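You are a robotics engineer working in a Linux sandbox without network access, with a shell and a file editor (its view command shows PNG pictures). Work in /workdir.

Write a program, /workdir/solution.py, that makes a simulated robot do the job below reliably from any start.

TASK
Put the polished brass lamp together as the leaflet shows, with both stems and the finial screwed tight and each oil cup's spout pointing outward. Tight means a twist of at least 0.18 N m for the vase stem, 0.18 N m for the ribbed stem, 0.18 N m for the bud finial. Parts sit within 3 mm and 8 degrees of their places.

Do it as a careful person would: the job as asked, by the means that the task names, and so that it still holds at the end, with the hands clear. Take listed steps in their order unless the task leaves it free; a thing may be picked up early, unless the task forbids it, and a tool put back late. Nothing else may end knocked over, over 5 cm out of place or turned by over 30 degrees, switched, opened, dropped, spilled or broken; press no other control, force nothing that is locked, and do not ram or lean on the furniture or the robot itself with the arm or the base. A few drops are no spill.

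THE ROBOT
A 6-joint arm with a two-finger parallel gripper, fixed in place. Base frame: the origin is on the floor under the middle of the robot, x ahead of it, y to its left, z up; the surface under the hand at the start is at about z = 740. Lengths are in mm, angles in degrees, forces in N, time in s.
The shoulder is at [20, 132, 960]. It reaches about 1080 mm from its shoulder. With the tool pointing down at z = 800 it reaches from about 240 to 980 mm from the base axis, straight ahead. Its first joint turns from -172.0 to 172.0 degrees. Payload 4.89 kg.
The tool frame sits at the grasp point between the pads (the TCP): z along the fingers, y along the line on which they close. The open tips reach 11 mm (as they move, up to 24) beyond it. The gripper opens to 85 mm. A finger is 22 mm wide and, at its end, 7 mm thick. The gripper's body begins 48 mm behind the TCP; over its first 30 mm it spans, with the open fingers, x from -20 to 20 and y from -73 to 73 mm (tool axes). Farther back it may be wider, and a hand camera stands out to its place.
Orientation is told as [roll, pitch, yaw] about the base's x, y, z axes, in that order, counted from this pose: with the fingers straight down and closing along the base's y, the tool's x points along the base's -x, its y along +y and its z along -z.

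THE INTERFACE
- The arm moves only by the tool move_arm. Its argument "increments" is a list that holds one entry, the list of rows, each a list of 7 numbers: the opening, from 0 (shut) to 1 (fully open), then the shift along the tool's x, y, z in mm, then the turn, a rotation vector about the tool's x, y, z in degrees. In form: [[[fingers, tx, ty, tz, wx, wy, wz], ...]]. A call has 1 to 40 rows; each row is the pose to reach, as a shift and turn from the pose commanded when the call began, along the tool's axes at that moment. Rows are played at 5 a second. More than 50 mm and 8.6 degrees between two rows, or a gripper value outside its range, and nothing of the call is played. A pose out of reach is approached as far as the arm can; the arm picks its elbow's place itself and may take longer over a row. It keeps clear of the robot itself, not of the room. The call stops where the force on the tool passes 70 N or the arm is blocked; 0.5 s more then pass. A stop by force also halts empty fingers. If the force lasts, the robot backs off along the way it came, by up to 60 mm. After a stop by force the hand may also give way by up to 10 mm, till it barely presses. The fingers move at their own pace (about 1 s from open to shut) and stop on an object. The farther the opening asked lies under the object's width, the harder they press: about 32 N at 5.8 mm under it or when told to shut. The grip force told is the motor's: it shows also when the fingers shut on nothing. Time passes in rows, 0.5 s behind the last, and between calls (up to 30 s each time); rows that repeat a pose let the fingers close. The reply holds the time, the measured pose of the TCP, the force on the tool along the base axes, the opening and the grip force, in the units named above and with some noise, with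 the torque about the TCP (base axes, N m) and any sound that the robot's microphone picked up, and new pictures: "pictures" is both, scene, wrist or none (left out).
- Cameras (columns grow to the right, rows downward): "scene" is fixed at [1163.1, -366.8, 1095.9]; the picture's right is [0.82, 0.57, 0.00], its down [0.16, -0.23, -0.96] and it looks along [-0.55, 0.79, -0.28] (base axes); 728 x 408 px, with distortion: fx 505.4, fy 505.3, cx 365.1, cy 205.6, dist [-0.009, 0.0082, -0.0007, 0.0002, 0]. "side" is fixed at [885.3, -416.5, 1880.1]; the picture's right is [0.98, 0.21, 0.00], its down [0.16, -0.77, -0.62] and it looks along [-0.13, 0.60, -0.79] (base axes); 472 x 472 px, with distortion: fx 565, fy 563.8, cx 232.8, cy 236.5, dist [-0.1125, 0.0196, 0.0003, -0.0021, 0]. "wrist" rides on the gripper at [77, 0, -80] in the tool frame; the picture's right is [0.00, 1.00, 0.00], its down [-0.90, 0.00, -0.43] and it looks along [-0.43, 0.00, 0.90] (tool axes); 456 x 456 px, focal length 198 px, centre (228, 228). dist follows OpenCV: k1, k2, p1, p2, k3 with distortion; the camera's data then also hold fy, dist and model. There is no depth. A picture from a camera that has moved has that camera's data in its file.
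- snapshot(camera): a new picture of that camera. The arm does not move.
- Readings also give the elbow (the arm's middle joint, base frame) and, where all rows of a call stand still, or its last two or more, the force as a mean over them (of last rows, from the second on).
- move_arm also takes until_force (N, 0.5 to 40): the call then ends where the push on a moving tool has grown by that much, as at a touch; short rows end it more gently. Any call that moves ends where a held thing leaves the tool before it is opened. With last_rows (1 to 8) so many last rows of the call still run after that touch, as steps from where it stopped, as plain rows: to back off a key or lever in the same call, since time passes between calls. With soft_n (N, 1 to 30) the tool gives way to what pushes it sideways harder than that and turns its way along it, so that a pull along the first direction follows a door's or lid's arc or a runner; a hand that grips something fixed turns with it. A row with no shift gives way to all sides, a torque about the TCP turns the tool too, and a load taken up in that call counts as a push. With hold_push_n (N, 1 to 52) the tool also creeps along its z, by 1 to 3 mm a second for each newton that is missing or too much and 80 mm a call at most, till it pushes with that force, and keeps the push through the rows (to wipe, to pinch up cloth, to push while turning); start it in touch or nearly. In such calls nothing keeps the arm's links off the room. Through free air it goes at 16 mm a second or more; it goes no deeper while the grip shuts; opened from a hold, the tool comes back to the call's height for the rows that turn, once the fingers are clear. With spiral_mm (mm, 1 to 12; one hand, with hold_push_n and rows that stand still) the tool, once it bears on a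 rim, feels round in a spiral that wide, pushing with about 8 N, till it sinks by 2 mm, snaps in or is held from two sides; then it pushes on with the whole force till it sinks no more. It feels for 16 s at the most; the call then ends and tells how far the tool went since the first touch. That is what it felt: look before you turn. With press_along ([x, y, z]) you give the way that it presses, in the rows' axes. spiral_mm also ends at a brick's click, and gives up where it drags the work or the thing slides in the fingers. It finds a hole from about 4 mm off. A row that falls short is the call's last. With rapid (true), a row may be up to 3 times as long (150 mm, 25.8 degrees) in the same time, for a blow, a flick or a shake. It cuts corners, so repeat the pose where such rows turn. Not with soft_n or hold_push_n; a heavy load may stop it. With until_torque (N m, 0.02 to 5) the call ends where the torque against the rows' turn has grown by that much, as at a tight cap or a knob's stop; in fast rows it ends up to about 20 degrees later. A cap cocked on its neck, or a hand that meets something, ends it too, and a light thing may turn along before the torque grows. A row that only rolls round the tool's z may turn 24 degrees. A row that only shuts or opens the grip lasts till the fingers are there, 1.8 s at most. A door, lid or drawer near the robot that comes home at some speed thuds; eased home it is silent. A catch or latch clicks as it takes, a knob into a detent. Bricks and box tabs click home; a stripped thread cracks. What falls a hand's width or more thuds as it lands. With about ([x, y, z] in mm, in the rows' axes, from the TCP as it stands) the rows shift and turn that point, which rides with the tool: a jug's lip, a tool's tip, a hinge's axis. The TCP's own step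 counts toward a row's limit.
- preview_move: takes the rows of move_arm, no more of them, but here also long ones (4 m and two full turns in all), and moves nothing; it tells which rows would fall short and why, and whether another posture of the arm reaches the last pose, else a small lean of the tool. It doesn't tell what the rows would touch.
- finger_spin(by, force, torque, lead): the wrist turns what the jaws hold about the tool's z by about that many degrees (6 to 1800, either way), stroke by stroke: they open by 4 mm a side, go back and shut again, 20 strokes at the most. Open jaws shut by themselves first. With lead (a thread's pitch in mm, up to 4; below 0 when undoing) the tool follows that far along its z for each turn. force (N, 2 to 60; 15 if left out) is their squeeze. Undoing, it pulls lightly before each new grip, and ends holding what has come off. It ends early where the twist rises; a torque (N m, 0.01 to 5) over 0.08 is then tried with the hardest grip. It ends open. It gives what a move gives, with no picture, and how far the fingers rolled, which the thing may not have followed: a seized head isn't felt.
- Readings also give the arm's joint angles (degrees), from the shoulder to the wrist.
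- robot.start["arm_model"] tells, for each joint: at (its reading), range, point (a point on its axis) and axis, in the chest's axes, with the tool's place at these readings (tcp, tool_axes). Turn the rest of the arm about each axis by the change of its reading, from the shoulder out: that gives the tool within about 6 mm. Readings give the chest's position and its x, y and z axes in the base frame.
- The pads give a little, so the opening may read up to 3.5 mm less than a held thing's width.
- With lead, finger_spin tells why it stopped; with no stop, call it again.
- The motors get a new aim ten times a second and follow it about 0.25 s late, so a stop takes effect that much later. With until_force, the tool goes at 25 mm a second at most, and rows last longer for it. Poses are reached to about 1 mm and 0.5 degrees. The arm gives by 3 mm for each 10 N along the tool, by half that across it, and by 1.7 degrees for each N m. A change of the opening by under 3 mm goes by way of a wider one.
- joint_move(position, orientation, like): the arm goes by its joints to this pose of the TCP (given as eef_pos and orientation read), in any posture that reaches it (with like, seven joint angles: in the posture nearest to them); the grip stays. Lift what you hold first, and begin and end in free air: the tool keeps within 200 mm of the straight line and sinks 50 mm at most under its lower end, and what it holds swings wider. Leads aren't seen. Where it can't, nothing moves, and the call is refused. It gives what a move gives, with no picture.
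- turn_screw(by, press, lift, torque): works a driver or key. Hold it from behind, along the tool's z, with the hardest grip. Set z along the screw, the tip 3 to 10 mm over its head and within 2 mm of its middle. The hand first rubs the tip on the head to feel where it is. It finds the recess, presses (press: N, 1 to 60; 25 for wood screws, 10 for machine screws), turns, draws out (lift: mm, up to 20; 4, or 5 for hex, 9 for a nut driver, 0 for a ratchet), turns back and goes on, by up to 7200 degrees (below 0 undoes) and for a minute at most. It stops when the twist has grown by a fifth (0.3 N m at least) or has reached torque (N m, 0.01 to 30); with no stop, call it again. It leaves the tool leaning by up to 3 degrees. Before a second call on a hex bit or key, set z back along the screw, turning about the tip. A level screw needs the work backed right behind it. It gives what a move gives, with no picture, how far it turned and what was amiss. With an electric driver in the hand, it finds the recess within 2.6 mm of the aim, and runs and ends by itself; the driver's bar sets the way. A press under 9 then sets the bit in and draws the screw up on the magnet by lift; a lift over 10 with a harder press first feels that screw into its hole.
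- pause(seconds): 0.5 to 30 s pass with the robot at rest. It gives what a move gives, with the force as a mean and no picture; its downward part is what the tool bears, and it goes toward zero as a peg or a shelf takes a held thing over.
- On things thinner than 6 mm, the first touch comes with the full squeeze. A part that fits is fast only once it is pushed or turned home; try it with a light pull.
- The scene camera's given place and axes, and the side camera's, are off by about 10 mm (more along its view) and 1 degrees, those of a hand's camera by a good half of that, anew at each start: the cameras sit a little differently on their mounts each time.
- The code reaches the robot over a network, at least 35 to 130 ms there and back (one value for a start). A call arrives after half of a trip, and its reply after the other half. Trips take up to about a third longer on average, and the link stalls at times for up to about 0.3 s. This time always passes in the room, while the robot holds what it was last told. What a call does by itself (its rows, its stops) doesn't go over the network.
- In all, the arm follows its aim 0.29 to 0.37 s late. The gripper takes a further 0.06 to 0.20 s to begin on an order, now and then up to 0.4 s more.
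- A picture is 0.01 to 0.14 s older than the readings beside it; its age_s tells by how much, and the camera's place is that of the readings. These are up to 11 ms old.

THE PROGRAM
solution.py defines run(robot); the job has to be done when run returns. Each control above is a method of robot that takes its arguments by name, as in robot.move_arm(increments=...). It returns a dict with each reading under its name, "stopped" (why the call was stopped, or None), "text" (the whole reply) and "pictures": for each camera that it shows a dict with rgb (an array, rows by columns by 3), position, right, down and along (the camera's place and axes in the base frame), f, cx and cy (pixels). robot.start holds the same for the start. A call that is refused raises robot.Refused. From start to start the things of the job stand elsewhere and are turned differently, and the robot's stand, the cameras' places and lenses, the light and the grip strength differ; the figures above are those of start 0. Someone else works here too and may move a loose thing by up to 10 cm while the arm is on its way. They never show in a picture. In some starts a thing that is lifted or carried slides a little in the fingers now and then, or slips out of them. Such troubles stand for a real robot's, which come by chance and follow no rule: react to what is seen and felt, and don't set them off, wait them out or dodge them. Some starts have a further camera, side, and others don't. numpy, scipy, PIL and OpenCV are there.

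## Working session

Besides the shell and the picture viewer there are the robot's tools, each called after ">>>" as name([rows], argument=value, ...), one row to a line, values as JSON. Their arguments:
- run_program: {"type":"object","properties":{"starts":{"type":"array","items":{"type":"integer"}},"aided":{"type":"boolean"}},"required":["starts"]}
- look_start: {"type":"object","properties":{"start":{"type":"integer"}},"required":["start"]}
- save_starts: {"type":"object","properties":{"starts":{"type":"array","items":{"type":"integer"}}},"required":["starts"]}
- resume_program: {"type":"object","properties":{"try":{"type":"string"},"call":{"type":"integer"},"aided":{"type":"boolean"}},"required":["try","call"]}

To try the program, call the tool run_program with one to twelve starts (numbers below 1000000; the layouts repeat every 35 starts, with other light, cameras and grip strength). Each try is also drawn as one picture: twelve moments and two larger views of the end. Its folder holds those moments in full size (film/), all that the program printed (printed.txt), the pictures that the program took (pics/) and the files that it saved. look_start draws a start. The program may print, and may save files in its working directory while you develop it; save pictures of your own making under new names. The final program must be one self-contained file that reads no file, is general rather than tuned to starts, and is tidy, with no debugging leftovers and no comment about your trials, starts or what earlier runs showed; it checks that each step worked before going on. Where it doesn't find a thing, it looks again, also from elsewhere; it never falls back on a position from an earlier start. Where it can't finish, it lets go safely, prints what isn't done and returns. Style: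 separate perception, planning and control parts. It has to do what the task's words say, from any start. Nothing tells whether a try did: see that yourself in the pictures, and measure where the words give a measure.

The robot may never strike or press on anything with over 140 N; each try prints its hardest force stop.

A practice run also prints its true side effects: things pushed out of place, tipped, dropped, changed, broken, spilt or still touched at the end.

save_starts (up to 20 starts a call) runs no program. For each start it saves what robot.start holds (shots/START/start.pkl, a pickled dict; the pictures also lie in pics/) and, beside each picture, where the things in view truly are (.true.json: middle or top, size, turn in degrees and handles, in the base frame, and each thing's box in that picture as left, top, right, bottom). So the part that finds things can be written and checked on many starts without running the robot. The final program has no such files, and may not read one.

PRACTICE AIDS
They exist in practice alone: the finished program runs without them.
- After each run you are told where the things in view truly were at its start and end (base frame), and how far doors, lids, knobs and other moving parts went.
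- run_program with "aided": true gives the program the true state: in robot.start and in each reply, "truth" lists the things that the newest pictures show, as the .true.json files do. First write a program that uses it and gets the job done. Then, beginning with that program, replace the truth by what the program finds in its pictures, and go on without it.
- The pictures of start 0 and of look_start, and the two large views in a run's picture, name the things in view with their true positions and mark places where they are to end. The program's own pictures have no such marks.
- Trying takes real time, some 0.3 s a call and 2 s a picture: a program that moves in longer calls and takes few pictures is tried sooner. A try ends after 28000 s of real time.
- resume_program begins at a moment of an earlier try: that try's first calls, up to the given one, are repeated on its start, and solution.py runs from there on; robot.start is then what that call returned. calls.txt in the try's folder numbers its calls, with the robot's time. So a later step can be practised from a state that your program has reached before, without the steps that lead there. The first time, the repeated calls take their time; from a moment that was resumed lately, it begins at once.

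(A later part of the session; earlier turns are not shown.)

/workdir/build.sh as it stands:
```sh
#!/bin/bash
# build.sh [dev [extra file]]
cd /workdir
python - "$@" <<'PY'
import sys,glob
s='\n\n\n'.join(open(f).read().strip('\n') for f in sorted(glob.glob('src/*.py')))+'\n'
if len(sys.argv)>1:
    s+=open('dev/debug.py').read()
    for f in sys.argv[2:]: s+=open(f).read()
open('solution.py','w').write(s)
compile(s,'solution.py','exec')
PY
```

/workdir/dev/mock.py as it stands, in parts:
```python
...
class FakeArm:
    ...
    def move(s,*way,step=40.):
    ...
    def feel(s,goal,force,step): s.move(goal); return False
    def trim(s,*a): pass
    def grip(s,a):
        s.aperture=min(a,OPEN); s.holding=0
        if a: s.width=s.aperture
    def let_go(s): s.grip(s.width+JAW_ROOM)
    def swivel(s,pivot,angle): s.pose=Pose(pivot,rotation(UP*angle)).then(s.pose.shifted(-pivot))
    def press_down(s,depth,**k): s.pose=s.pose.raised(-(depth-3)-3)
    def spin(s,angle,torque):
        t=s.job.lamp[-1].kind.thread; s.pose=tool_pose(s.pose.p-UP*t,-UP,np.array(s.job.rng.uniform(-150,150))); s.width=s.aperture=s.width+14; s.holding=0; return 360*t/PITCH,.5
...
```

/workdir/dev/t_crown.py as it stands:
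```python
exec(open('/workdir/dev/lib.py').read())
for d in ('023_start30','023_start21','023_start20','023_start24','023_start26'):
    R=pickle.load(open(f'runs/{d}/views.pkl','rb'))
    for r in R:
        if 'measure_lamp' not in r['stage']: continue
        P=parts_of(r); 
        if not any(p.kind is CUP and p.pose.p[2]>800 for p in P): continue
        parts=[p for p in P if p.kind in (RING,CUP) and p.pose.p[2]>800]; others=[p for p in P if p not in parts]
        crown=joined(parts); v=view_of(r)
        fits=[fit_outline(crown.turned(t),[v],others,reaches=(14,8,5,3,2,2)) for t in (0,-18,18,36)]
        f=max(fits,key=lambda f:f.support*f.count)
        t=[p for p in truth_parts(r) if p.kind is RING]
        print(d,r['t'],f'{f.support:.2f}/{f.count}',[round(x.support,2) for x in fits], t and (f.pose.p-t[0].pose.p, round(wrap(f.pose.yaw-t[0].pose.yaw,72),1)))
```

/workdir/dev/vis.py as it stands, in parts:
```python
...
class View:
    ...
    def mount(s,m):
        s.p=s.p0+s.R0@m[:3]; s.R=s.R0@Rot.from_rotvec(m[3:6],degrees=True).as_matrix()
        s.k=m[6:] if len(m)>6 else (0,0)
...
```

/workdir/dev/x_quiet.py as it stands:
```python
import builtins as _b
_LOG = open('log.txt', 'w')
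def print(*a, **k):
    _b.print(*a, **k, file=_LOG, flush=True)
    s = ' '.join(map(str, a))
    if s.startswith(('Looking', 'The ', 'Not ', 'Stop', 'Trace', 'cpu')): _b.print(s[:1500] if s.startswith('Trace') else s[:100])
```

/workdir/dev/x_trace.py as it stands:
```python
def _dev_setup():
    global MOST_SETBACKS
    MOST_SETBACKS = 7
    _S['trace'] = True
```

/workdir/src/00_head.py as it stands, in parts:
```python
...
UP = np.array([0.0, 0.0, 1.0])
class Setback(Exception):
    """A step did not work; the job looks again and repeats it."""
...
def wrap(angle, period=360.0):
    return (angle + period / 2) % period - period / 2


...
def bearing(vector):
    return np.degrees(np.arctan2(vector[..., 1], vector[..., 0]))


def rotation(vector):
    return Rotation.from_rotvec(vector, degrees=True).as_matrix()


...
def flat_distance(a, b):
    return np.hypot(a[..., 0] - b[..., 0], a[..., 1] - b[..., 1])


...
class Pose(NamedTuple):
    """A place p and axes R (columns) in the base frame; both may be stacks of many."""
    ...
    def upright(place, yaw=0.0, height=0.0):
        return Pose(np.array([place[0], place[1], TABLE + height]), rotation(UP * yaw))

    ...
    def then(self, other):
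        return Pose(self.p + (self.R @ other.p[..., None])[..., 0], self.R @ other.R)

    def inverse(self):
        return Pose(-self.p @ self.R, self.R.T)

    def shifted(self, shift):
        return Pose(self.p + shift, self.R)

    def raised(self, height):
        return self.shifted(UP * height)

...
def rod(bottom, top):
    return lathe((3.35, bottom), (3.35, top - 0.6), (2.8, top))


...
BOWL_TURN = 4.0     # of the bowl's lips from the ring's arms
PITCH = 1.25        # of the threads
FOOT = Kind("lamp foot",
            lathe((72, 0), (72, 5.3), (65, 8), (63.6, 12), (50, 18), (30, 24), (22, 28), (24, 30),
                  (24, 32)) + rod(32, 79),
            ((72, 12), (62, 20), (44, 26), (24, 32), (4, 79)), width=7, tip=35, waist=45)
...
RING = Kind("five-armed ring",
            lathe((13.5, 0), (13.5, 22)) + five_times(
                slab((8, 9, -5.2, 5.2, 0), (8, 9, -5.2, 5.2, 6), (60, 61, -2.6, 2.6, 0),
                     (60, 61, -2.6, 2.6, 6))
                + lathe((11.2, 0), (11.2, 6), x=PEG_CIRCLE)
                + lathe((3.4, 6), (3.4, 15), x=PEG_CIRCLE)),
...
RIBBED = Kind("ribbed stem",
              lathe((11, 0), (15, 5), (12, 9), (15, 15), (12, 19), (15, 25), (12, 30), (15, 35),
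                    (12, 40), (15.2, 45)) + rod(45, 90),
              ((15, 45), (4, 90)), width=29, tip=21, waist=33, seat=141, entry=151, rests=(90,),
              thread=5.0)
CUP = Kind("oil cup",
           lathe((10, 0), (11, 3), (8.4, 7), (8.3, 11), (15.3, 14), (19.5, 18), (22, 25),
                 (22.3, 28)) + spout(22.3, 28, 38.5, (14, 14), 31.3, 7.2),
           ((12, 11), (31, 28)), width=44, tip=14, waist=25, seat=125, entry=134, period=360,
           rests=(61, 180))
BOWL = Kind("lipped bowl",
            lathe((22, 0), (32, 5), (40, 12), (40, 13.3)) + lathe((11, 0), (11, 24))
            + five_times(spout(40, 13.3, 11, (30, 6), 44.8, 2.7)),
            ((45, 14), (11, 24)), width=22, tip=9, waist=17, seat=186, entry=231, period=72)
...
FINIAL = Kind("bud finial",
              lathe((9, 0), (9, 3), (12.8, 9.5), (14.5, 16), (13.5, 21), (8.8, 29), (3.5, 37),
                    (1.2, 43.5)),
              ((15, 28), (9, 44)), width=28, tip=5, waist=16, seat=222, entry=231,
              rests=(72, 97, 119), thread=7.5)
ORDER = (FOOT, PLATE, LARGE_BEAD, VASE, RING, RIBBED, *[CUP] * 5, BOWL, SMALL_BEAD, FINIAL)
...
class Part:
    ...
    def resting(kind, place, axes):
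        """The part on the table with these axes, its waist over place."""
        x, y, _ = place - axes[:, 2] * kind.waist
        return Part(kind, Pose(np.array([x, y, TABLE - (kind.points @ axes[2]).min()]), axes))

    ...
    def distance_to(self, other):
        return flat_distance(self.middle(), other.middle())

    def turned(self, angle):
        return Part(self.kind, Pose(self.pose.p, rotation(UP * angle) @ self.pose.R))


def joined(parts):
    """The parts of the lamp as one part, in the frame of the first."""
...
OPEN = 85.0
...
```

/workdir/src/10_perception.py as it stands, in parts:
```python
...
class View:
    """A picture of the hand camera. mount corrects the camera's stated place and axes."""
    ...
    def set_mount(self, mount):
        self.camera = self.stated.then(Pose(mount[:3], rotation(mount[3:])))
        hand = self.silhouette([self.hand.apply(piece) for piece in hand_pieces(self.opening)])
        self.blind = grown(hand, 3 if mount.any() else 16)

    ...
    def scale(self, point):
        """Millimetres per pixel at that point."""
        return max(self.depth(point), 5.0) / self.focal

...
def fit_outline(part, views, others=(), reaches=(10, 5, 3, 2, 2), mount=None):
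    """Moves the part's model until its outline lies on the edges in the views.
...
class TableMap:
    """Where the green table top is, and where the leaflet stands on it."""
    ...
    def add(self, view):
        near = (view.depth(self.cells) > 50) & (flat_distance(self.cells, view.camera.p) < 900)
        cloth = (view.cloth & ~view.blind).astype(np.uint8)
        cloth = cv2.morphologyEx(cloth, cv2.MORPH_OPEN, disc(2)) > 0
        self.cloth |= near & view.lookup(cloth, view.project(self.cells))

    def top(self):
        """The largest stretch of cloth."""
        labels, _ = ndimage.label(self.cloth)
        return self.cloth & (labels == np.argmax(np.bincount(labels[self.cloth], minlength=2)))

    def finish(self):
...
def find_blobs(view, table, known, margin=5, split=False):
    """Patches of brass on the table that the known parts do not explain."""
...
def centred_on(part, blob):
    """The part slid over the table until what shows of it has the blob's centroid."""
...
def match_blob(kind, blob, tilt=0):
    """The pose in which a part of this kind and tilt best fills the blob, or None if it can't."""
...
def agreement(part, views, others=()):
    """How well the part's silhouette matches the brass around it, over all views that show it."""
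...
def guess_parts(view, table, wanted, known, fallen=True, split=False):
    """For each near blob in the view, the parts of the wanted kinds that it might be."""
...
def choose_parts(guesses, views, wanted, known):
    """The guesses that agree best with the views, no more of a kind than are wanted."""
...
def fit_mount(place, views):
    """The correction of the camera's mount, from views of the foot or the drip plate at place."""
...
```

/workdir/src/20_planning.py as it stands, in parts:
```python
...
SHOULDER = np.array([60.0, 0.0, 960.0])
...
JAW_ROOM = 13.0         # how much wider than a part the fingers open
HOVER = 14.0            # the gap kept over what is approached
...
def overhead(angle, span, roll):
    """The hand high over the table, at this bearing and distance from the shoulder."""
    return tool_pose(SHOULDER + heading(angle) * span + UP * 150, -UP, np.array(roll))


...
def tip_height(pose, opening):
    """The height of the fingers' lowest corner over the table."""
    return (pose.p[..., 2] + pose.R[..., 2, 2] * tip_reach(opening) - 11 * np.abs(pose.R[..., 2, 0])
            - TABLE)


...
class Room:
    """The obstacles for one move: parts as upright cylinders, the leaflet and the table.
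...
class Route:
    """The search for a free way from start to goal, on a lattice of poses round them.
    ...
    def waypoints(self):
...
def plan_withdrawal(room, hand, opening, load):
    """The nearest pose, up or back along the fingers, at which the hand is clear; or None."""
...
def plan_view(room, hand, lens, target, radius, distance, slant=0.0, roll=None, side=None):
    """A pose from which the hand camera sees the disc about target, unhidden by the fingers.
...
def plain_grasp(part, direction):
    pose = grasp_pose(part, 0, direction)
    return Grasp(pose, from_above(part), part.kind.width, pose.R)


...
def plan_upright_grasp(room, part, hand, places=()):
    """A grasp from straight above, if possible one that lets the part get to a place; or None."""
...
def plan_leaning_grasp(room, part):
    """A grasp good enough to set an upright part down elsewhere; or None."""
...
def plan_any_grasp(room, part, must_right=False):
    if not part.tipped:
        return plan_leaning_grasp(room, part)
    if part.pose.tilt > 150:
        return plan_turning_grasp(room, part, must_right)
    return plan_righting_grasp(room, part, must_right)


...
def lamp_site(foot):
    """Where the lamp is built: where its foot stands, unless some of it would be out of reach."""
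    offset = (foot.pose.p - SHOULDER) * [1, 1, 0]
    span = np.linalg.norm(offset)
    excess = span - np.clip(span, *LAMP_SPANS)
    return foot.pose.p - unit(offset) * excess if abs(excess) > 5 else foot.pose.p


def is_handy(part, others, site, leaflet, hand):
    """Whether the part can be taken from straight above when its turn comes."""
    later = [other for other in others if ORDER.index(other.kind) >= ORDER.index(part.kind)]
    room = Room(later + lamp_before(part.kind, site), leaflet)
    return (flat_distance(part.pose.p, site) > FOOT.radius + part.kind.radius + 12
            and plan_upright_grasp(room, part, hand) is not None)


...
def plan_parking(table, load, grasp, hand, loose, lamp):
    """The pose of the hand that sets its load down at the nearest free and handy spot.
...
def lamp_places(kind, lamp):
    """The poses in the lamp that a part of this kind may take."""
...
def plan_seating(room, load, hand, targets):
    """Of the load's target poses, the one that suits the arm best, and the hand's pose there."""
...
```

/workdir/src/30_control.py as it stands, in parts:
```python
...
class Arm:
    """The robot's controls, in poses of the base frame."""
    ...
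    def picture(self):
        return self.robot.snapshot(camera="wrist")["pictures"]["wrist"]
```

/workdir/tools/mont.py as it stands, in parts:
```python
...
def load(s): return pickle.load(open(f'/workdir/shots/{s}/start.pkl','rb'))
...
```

```bash
cd /workdir; cat > src/40_job.py <<'E'
# ======================================================================================
# The job
# ======================================================================================

FULL_TWIST = 0.5    # aimed at, as the wrist reads it while it turns
LEAST_TWIST = 0.27  # the least such reading that leaves a part tight
MOST_SLIDE = 13.0   # how far a part can slide in the fingers and still be held
SHUT = 1.5          # fingers that close farther than this hold nothing
AIMED = 3.5         # by how much a cup or the bowl may be turned from its place when put on
STILL_AIMED = 6.5   # the same at the end
MOST_SETBACKS = 14  # in a row, without a part added to the lamp
MOST_STEPS = 250
TROUBLES = (Setback, ValueError, IndexError, cv2.error)


def without(kinds, parts):
    """The kinds that are left when one is struck out for each of the parts."""
    kinds = list(kinds)
    for part in parts:
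        kinds.remove(part.kind)
    return kinds


def move_together(parts, pose):
    """Notes that the first of the parts has this pose now, and that the others have gone along."""
    change = pose.then(parts[0].pose.inverse())
    for part in parts:
        part.pose = change.then(part.pose)


class Lookout:
    """Keeps track of where the parts are, and moves the hand among them."""

    def __init__(self, robot):
        self.arm = Arm(robot)
        self.mount = np.zeros(6)
        self.lens = self.look()
        self.table = TableMap()
        self.loose = []     # parts on the table
        self.lamp = []      # parts in their places, from the foot up
        self.load = None    # the part in the hand, with its pose in the tool frame
        self.surveyed = False
        self.setbacks = 0

    @property
    def remaining(self):
        return without(ORDER, self.lamp)

    @property
    def missing(self):
        return without(self.remaining, self.loose)

    @property
    def ring(self):
        return next((part for part in self.lamp if part.kind is RING), None)

    def others(self, part=None):
        return [other for other in self.loose + self.lamp if other is not part]

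    def room(self, part=None):
        return Room(self.others(part), self.table.leaflet, 0.0 if self.surveyed else RIBBED.height)

    def travel(self, goal):
        opening = max(self.arm.width, self.arm.aperture)
        route = Route(self.room(), self.arm.pose, goal, opening, self.load)
        self.arm.move(*route.waypoints(), step=30.0 if self.load else 45.0)

    def withdraw(self):
        """Takes the hand, and its load with it, out of a tight place."""
        pose = plan_withdrawal(self.room(), self.arm.pose, self.arm.width, self.load)
        if pose is not None:
            self.arm.move(pose, step=14.0)

    def look(self):
        return View(self.arm.picture(), self.arm.pose, self.arm.width, self.mount)

    def look_from(self, pose):
        self.travel(pose)
        if self.arm.aperture < OPEN:
            self.arm.grip(OPEN)
        return self.look()

    def look_at(self, target, radius, distance, **wishes):
        return self.look_from(
            plan_view(self.room(), self.arm.pose, self.lens, target, radius, distance, **wishes))

    def sweep(self):
        """Pictures from high up, as far as the table goes; each setback changes their places."""
        span, roll = (700, 640, 760)[self.setbacks % 3], (90, -90, 45, -45)[self.setbacks % 4]
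        views, first = [], bearing(self.arm.pose.p - SHOULDER)
        for angles in (first + np.arange(0, 141, 20), first - np.arange(20, 141, 20)):
            for angle in angles[np.abs(angles) < 150]:
                ahead = self.table.cells[self.table.top()] - SHOULDER
                ahead = ahead[np.abs(wrap(bearing(ahead) - angle)) < 11]
                if views and np.sum(np.hypot(*ahead[:, :2].T) < 1100) < 200:
                    break
                views.append(self.look_from(overhead(angle, span, roll)))
                self.table.add(views[-1])
        return views

    def calibrate(self, overview):
        """Fits the hand camera's mount to pictures of the foot or the drip plate."""
        discs = [part for view in overview for blob in find_blobs(view, self.table, [])
                 for part in [match_blob(FOOT, blob)]
                 if blob.whole and part is not None and agreement(part, [view]) > 0.7]
        if not discs:
            raise Setback("neither the foot nor the drip plate was seen")
        place = min(discs, key=lambda part: abs(flat_distance(part.pose.p, SHOULDER) - 600)).pose.p
        inward = bearing(SHOULDER - place)
        looks = (120, 225, 20), (60, 320, 0), (0, 225, 20), (0, 215, 0), (-120, 225, 20)
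        views = [self.look_at(place, FOOT.radius, far, slant=slant, roll=roll, side=inward - roll)
                 for roll, far, slant in looks]
        self.mount = fit_mount(place, views).mount
        for view in [self.lens, *overview, *views]:
            view.set_mount(self.mount)
        return views

    def follow_lamp(self, view, tolerance):
        """Finds the lamp in the view, in case it has been moved. Returns whether it was seen."""
        lamp = joined(self.lamp)
        fit = fit_outline(lamp, [view], self.loose)
        if fit.support < 0.7:
            guesses = [centred_on(lamp, blob) for blob in find_blobs(view, self.table, self.loose)
                       if flat_distance(blob.place, lamp.pose.p) < 250]
            fits = [fit_outline(guess, [view], self.loose, reaches=(20, 12, 6, 3, 2, 2))
                    for guess in guesses]
            fit = max([fit, *fits], key=lambda fit: fit.support)
        if fit.support > 0.5 and max(flat_distance(fit.pose.p, lamp.pose.p),
                                     0.75 * abs(wrap(fit.pose.yaw - lamp.pose.yaw))) > tolerance:
            move_together(self.lamp, fit.pose)
        return fit.support > 0.5

    def measure_lamp(self, tolerance=3.5):
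        lamp = joined(self.lamp)
        wishes = dict(slant=15, side=100 * self.setbacks) if self.setbacks > 1 else {}
        view = self.look_at(lamp.pose.p + UP * 40, lamp.kind.radius + 6,
                            180 + 0.8 * lamp.kind.height, **wishes)
        if not self.follow_lamp(view, tolerance):
            raise Setback("the lamp was not seen in its place")

    def measure_ring(self):
        """Finds the ring, with the cups on it; it turns along a little when a part is screwed."""
        parts = [part for part in self.lamp if part.kind in (RING, CUP)]
        others = [other for other in self.others() if other not in parts]
        crown = joined(parts)
        view = self.look_at(crown.pose.p, crown.kind.radius + 10, 215 + 15 * self.setbacks)
        fits = [fit_outline(crown.turned(turn), [view], others, reaches=(14, 8, 5, 3, 2, 2))
                for turn in (0, -18, 18, 36)]
        fit = max(fits, key=lambda fit: fit.support * fit.count)
        if fit.support < 0.5:
            raise Setback("the ring was not seen in its place")
        move_together(parts, fit.pose)

    def turn_error(self, part):
        """How far a cup or the bowl is turned from its place; None if it is not seen there."""
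        kind, ring = part.kind, self.ring.pose
        outward = bearing(part.pose.p - (ring.p if kind is CUP else SHOULDER))
        looks = {CUP: ((0, None), (25, outward), (25, outward + 90), (25, outward - 90)),
                 BOWL: ((40, outward + 90), (40, outward - 90), (30, outward + 180))}
        guesses = [part.turned(turn * (30 if kind is CUP else 14)) for turn in (0, -1, 1)]
        for slant, side in looks[kind]:
            view = self.look_at(part.middle(), kind.radius + 6, 150, slant=slant, side=side)
            fits = [fit_outline(guess, [view], self.others(part), reaches=(12, 8, 5, 3, 2, 2))
                    for guess in guesses]
            fit = max(fits, key=lambda fit: fit.support * fit.count)
            if fit.support > 0.7 and fit.count > 30 and flat_distance(fit.pose.p, part.pose.p) < 6:
                wanted = bearing(fit.pose.p - ring.p) if kind is CUP else ring.yaw + BOWL_TURN
                return wrap(fit.pose.yaw - wanted, kind.period)
        return None

    def search(self, views, wanted, attempt):
        """Looks closely at all brass in the views that no known part explains."""
        slant, turn = ((25, None), (5, None), (35, 90), (35, 270))[attempt]
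        known, guesses = self.others(), []
        hints = [blob.place for view in views for blob in find_blobs(view, self.table, known)
                 if view.scale(blob.place) < 2.8]
        while hints:
            place = min(hints, key=lambda hint: flat_distance(hint, self.arm.pose.p))
            side = turn and turn + bearing(place - SHOULDER)
            views.append(self.look_at(place, 45, 225, slant=slant, side=side))
            guesses += guess_parts(views[-1], self.table, wanted, known,
                                   fallen=bool(self.setbacks or attempt), split=attempt > 0)
            sure = [part for part in guesses if agreement(part, views, known) > 0.72]
            hints = [hint for hint in hints if flat_distance(hint, place) > 30 and all(
                flat_distance(hint, part.middle()) > part.kind.radius + 18 for part in sure)]
        return choose_parts(guesses, views, wanted, known)

    def survey(self):
        """Finds the lamp and every part that is not yet in it."""
        views = self.sweep()
        if self.table.leaflet is None:
            self.table.finish()
        if not self.mount.any():
            views += self.calibrate(views)
        if self.lamp:
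            middle = self.lamp[0].middle()
            self.follow_lamp(min(views, key=lambda view: flat_distance(view.camera.p, middle)), 8.0)
        afresh = self.setbacks % 5 == 4
        self.loose = [part for part in self.loose
                      if not afresh and agreement(part, views, self.others(part)) > 0.65]
        for attempt in range(4):
            if self.missing and self.lamp and attempt == 2:
                views += [self.look_at(self.lamp[0].pose.p, 130, 330, slant=35, side=side)
                          for side in (0, 120, 240)]
            if self.missing:
                self.loose += self.search(views, self.missing, attempt)
        self.surveyed = True
        if self.lamp:
            self.measure_lamp(tolerance=1.5)
        if self.ring:
            self.measure_ring()

    def locate(self, part):
        """Measures a loose part's pose from close by, and makes sure of the room around it."""
        kind, others = part.kind, self.others(part)
        distance = 105 + 1.1 * kind.radius + 0.3 * kind.height
        for attempt in range(3):
            radius = max(kind.radius, 0.6 * kind.height * part.tipped) + 6
            views = [self.look_at(part.middle(), radius, distance)]
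            guesses = [part, *guess_parts(views[0], self.table, [kind], others, split=attempt > 0)]
            found = choose_parts(guesses, views, [kind], others)
            if found and (found[0].tipped or views[0].slant(found[0].middle()) > 18 or attempt):
                middle = found[0].middle()
                side = bearing(views[0].camera.p - middle) + 90
                views.append(self.look_at(middle, kind.radius + 12, distance, slant=35, side=side))
                guesses += guess_parts(views[1], self.table, [kind], others, split=attempt > 0)
                found = choose_parts(guesses, views, [kind], others)
            if not found:
                continue
            fit = fit_outline(found[0], views, others)
            before, part.pose = part.middle(), fit.pose
            strays = [blob for blob in find_blobs(views[0], self.table, self.others(), 10)
                      if flat_distance(blob.place, part.pose.p) < 150]
            if strays and self.setbacks < 3:
                raise Setback(f"something has been moved near the {kind.name}")
            if flat_distance(before, part.middle()) < 25 and fit.support > 0.6:
                return
        if part in self.loose:
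            self.loose.remove(part)
        raise Setback(f"the {kind.name} is not where it was")


class Handler(Lookout):
    """Takes parts up from the table and sets them down."""

    def __init__(self, robot):
        super().__init__(robot)
        self.grasp = None

    def reach_round(self, part, grasp, check=True):
        """Brings the open fingers to both sides of the part."""
        arm, name = self.arm, part.kind.name
        arm.grip(grasp.width + JAW_ROOM)
        self.travel(grasp.pose.shifted(grasp.approach))
        if check:
            fit = fit_outline(part, [self.look()], self.others(part), reaches=(6, 3, 2))
            if fit.support < 0.4 or part.distance_to(Part(part.kind, fit.pose)) > 3.5:
                raise Setback(f"the {name} is not under the hand")
        if arm.feel(grasp.pose, 4.0, 4.0) and np.linalg.norm(arm.pose.p - grasp.pose.p) > 3:
            raise Setback(f"the hand met something on its way to the {name}")
        arm.trim(grasp.pose, 0.6)

    def squeeze(self, part, grasp):
        self.arm.grip(0.0)
        leeway = 8.0 if part.tipped else 0.0
        if not -3.5 - leeway < self.arm.width - grasp.width < 2.5 + leeway:
            raise Setback(f"the fingers did not close properly on the {part.kind.name}")

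    def pick(self, part, grasp):
        self.reach_round(part, grasp)
        self.squeeze(part, grasp)
        held = self.arm.pose.inverse().then(part.pose)
        held.p[1] = grasp.pose.inverse().then(part.pose).p[1]   # the closing fingers centre it
        self.load, self.grasp, self.arm.holding = Part(part.kind, held), grasp, self.arm.width
        self.loose.remove(part)
        self.arm.move(self.arm.pose.raised(12), step=6.0)

    def release(self):
        self.load = None
        self.arm.let_go()

    def set_down(self):
        """Puts the load on a free spot of the table that is well within reach."""
        kind = self.load.kind
        pose = plan_parking(self.table, self.load, self.grasp, self.arm.pose, self.loose, self.lamp)
        self.travel(pose.raised(HOVER + 6))
        self.arm.feel(pose.raised(-2 if tip_height(pose, self.grasp.width) > 3 else 0),
                      2.0 + 0.03 * kind.radius, 1.5)
        part = Part(kind, self.arm.pose.then(self.load.pose))
        axes = part.pose.R if part.tipped else rotation(UP * part.pose.yaw)
        self.loose.append(Part.resting(kind, part.middle(), axes))
        self.release()
        self.withdraw()

    def bring_in(self, part):
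        """Moves a part toward where it stands upright and can be taken from straight above."""
        self.locate(part)
        if plan_any_grasp(self.room(part), part) is None:
            part = self.in_the_way(part)
            self.locate(part)
        grasp = plan_any_grasp(self.room(part), part)
        if grasp is None:
            raise Setback(f"the {part.kind.name} cannot be reached")
        self.pick(part, grasp)
        self.set_down()

    def in_the_way(self, part):
        """The nearest of the neighbours that keep the hand from this part."""
        near = [other for other in self.loose if other is not part and part.distance_to(other) < 220
                and plan_any_grasp(self.room(other), other)]
        near.sort(key=lambda other: part.distance_to(other) - other.kind.radius)
        for count, other in enumerate(near, 1):
            rest = [thing for thing in self.others(part) if thing not in near[:count]]
            if plan_any_grasp(Room(rest, self.table.leaflet), part):
                return other
        raise Setback(f"the {part.kind.name} cannot be reached")

    def most_awkward(self):
        """Of the parts that could not be fetched where they lie, the one with the most room."""
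        def room_to_grasp(part):
            grasp = plan_any_grasp(self.room(part), part)
            return grasp.gap if grasp else -1.0

        site = lamp_site(self.lamp[0])
        awkward = [part for part in self.loose
                   if not is_handy(part, [other for other in self.loose if other is not part], site,
                                   self.table.leaflet, self.arm.pose)]
        return max(awkward, key=room_to_grasp, default=None)

    def slide_foot(self):
        """Slides the foot a little way by its rod, so that all of the lamp will be in reach."""
        foot = self.lamp[0]
        self.locate(foot)
        shift = lamp_site(foot) - foot.pose.p
        if not shift.any():
            return
        grasp = plain_grasp(foot, bearing(shift) + 90)
        self.reach_round(foot, grasp)
        self.squeeze(foot, grasp)
        self.arm.move(Pose(self.arm.pose.p + shift, grasp.pose.R), step=3.0)
        foot.pose = foot.pose.shifted(shift)
        self.arm.grip(30.0)
        self.withdraw()
        self.locate(foot)


class Job(Handler):
    """Builds the lamp."""

    def __init__(self, robot):
        super().__init__(robot)
        self.pending = []   # the steps that are still owed to the part last put on
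        self.turned = 0.0   # how far that part has been screwed

    def insert(self):
        """Lowers the load onto its rod or peg until it bears. Returns its place, and its slide.

        A part that has slid in the fingers bears early, so the depth alone may not tell whether
        it is on the rod. The hand then feels round, until it sinks or is held from two sides.
        """
        arm, kind = self.arm, self.load.kind
        place, pose = plan_seating(self.room(), self.load, arm.pose, lamp_places(kind, self.lamp))
        above = kind.entry - kind.seat
        depth, seated = above - kind.thread, pose.p[2] + kind.thread
        self.travel(pose.raised(above + HOVER))
        if not arm.feel(pose.raised(above + 3), 3.0, 3.0):
            arm.trim(pose.raised(above + 3), 0.5)
        arm.press_down(depth + 3)
        if arm.pose.p[2] > pose.p[2] + above - 2.0:
            arm.press_down(depth, spiral_mm=4.0)
            if not arm.stopped:
                raise Setback(f"the hole of the {kind.name} was not found")
        if arm.pose.p[2] > seated + 2.0:
            arm.press_down(arm.pose.p[2] - seated)
        slide = arm.pose.p[2] - seated
        if not -2.5 < slide < MOST_SLIDE:
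            raise Setback(f"the {kind.name} did not come to its seat")
        return place, slide

    def screw(self, part, angle):
        """Turns the part on its thread. Returns the twist at which it stopped, 0 if it did not.

        Where the pads slip, the hand goes down the thread alone; it is then raised again.
        """
        rolled, twist = self.arm.spin(angle, FULL_TWIST)
        self.turned += rolled
        sunk = plain_grasp(part, 0.0).pose.p[2] - self.arm.pose.p[2]
        if sunk > 1.5:
            self.arm.move(self.arm.pose.raised(sunk))
        return twist

    def run_down(self, part):
        """Screws the part between the fingers to the end of its thread. Returns the twist there.

        A part that binds early is undone, and one that spins on is pressed onto its thread.
        """
        arm, kind = self.arm, part.kind
        full = 360.0 * kind.thread / PITCH
        for _ in range(8):
            twist = self.screw(part, 1800)
            if twist and self.turned > 0.75 * full:
                return twist
            if twist:
                arm.spin(-self.turned - 90, FULL_TWIST)
                self.turned = 0.0
            if twist or self.turned > full + 900:
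                arm.grip(0.0)
                arm.press_down(kind.thread)
        raise Setback(f"the {kind.name} did not come to the end of its thread")

    def tighten(self, part):
        """Screws the part down. Where the pads slip before the full twist, it gets more strokes."""
        arm, kind = self.arm, part.kind
        standing = Part(kind, part.pose.raised(max(kind.thread - PITCH * self.turned / 360.0, 0)))
        grasp = plain_grasp(standing, arm.pose.yaw)
        if np.linalg.norm(arm.pose.p - grasp.pose.p) > 6:
            grasp = plan_upright_grasp(self.room(part), standing, arm.pose) or grasp
            self.reach_round(standing, grasp, check=False)
        twist = self.run_down(part)
        for _ in range(2):
            if twist < 0.8 * FULL_TWIST:
                twist = max(twist, self.screw(part, 200))
        move_together(self.lamp, Pose.upright(arm.pose.p, self.lamp[0].pose.yaw))
        arm.grip(kind.width + JAW_ROOM)
        self.withdraw()
        if twist < LEAST_TWIST:
            raise Setback(f"the {kind.name} did not come tight")
        print(f"The {kind.name} is screwed down to {twist:.2f} N m.")

    def aim(self, part, tolerance=AIMED):
        """Turns a cup until its spout points outward, or the bowl until its lips match the arms."""
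        for _ in range(4):
            error = self.turn_error(part)
            if error is None:
                self.lamp.remove(part)
                self.pending.pop(0)
                raise Setback(f"the {part.kind.name} was not seen in its place")
            if abs(error) < tolerance:
                return
            room, standing = self.room(part), part.turned(error)
            grasp = (plan_upright_grasp(room, standing, self.arm.pose)
                     or plan_leaning_grasp(room, standing)
                     or plain_grasp(standing, standing.pose.yaw))
            self.reach_round(standing, grasp, check=False)
            self.squeeze(standing, grasp)
            self.arm.swivel(part.pose.p, -error)
            self.arm.let_go()
            self.withdraw()
        raise Setback(f"the {part.kind.name} could not be turned the right way")

    def note_seated(self, part):
        """Counts the part to the lamp, and lists the work and the checks that it still needs."""
        self.lamp.append(part)
        self.turned = 0.0
        steps = [partial(self.tighten, part)] if part.kind.thread else []
        steps.append(partial(self.aim, part) if part.kind in (CUP, BOWL) else self.measure_lamp)
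        if part.kind in (RING, RIBBED, FINIAL):
            steps.append(self.measure_ring)
        if part.kind is FINIAL:
            steps += [partial(self.aim, cup, STILL_AIMED) for cup in self.lamp if cup.kind is CUP]
        self.pending[:0] = steps

    def add_to_lamp(self, kind):
        """Fetches a part of this kind and puts it on; of the cups, one that faces the robot."""
        part = min((part for part in self.loose if part.kind is kind),
                   key=lambda part: abs(wrap(part.pose.yaw - bearing(SHOULDER - part.pose.p))))
        self.locate(part)
        if kind is FOOT:
            self.loose.remove(part)
            self.lamp.append(part)
            return
        places = lamp_places(kind, self.lamp)
        grasp = plan_upright_grasp(self.room(part), part, self.arm.pose, places)
        if grasp is None:
            self.bring_in(part)
            return
        self.pick(part, grasp)
        place, slide = self.insert()
        self.note_seated(Part(kind, place))
        if not kind.thread:
            self.release()
            self.withdraw()
        elif slide > 1.5:
            self.release()
            self.arm.feel(self.arm.pose.raised(-slide), 3.0, 1.0)
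        self.load = None

    def feel_for(self, kind):
        """Tries by touch whether a part that slipped has fallen onto its rod or peg."""
        for place in lamp_places(kind, self.lamp)[:5 if kind is CUP else 1]:
            part = Part(kind, place.raised(kind.thread))
            grasp = plan_upright_grasp(self.room(), part, self.arm.pose)
            if grasp is None:
                continue
            self.reach_round(part, grasp, check=False)
            self.arm.grip(0.0)
            found = abs(self.arm.width - kind.width) < 3.5
            self.arm.grip(kind.width + JAW_ROOM)
            self.withdraw()
            if found:
                self.note_seated(Part(kind, place))
                return
        raise Setback(f"the {kind.name} was not found")

    def next_step(self):
        if not self.surveyed:
            self.survey()
        elif self.lamp and self.missing and self.missing == self.remaining[:1]:
            self.feel_for(self.missing[0])
        elif self.missing:
            raise Setback("not found: " + ", ".join(kind.name for kind in self.missing))
        elif self.pending:
            self.pending[0]()
            self.pending.pop(0)
            if not self.pending:
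                self.setbacks = 0
        elif self.lamp and (part := self.most_awkward()):
            self.bring_in(part)
        elif len(self.lamp) == 1 and (lamp_site(self.lamp[0]) != self.lamp[0].pose.p).any():
            self.slide_foot()
        else:
            self.add_to_lamp(self.remaining[0])

    def recover(self):
        """Frees the hand after a setback; the table is then looked over again."""
        arm = self.arm
        if arm.aperture == 0.0:
            arm.grip(0.0)
            if arm.width < SHUT:
                self.load = None
            elif self.load is None:
                arm.let_go()
            else:
                arm.holding = arm.width
                self.withdraw()
                self.set_down()
        self.withdraw()         # from among the parts that are known,
        self.surveyed = False
        self.withdraw()         # and on to above any that are not

    def assemble(self):
        step = self.next_step
        for _ in range(MOST_STEPS):
            if not (self.remaining or self.pending) or self.setbacks >= MOST_SETBACKS:
                break
            try:
                step()
                step = self.next_step
            except TROUBLES as trouble:
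                print(f"Looking again: {trouble}")
                self.setbacks += 1
                step = self.recover

    def leave(self):
        """Lets go of what is still held, where it cannot fall, and takes the hand clear."""
        arm = self.arm
        arm.holding = 0.0
        if self.load and arm.width >= SHUT:
            arm.feel(arm.pose.raised(2 - tip_height(arm.pose, arm.width)), 4.0, 4.0)
        self.release()
        self.withdraw()
        if self.lamp:
            side = bearing(self.lamp[0].pose.p - SHOULDER)
            self.travel(overhead(side - np.copysign(35, side), 560, 0))


def run(robot):
    job = Job(robot)
    job.assemble()
    try:
        job.leave()
    except TROUBLES as trouble:
        print(f"The hand could not be taken clear: {trouble}")
    if job.remaining:
        print("Not put on: " + ", ".join(kind.name for kind in job.remaining))
    if job.pending:
        print(f"Not tightened or not checked: {job.lamp[-1].kind.name}")
    if not (job.remaining or job.pending):
        print("The lamp is together.")
E
awk 'length>100 {print FILENAME":"FNR": "$0}' src/*.py | cut -c5-; ./build.sh; OMP_NUM_THREADS=1 timeout 200 python dev/mock.py 0 2 & OMP_NUM_THREADS=1 timeout 200 python dev/mock.py 56 60; wait; python dev/t_crown.py | head -2
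```

```text
28 56 ok picks 13 16s {} [] 
0 0 ok picks 16 25s {} [] 
28 57 ok picks 14 20s {} [] 
0 1 ok picks 22 38s {} [] 
29 58 ok picks 19 32s {} [] 
29 59 ok picks 22 32s {} [] 
023_start30 1078.3 0.79/418 [np.float64(0.74), np.float64(0.79), np.float64(0.72), np.float64(0.07)] (array([0.12, 1.81, 0.  ]), np.float64(0.3))
023_start30 1377.5 0.83/362 [np.float64(0.7), np.float64(0.83), np.float64(0.75), np.float64(0.07)] (array([0.14, 1.63, 0.  ]), np.float64(-0.2))
```

```bash
cd /workdir; ./build.sh dev dev/x_trace.py dev/x_quiet.py; cp -r src tmp/src_run026; (OMP_NUM_THREADS=1 nohup nice -n 19 python dev/mock.py 100 170 > tmp/m3.txt 2>&1 &)
```

```text
(no output)
```

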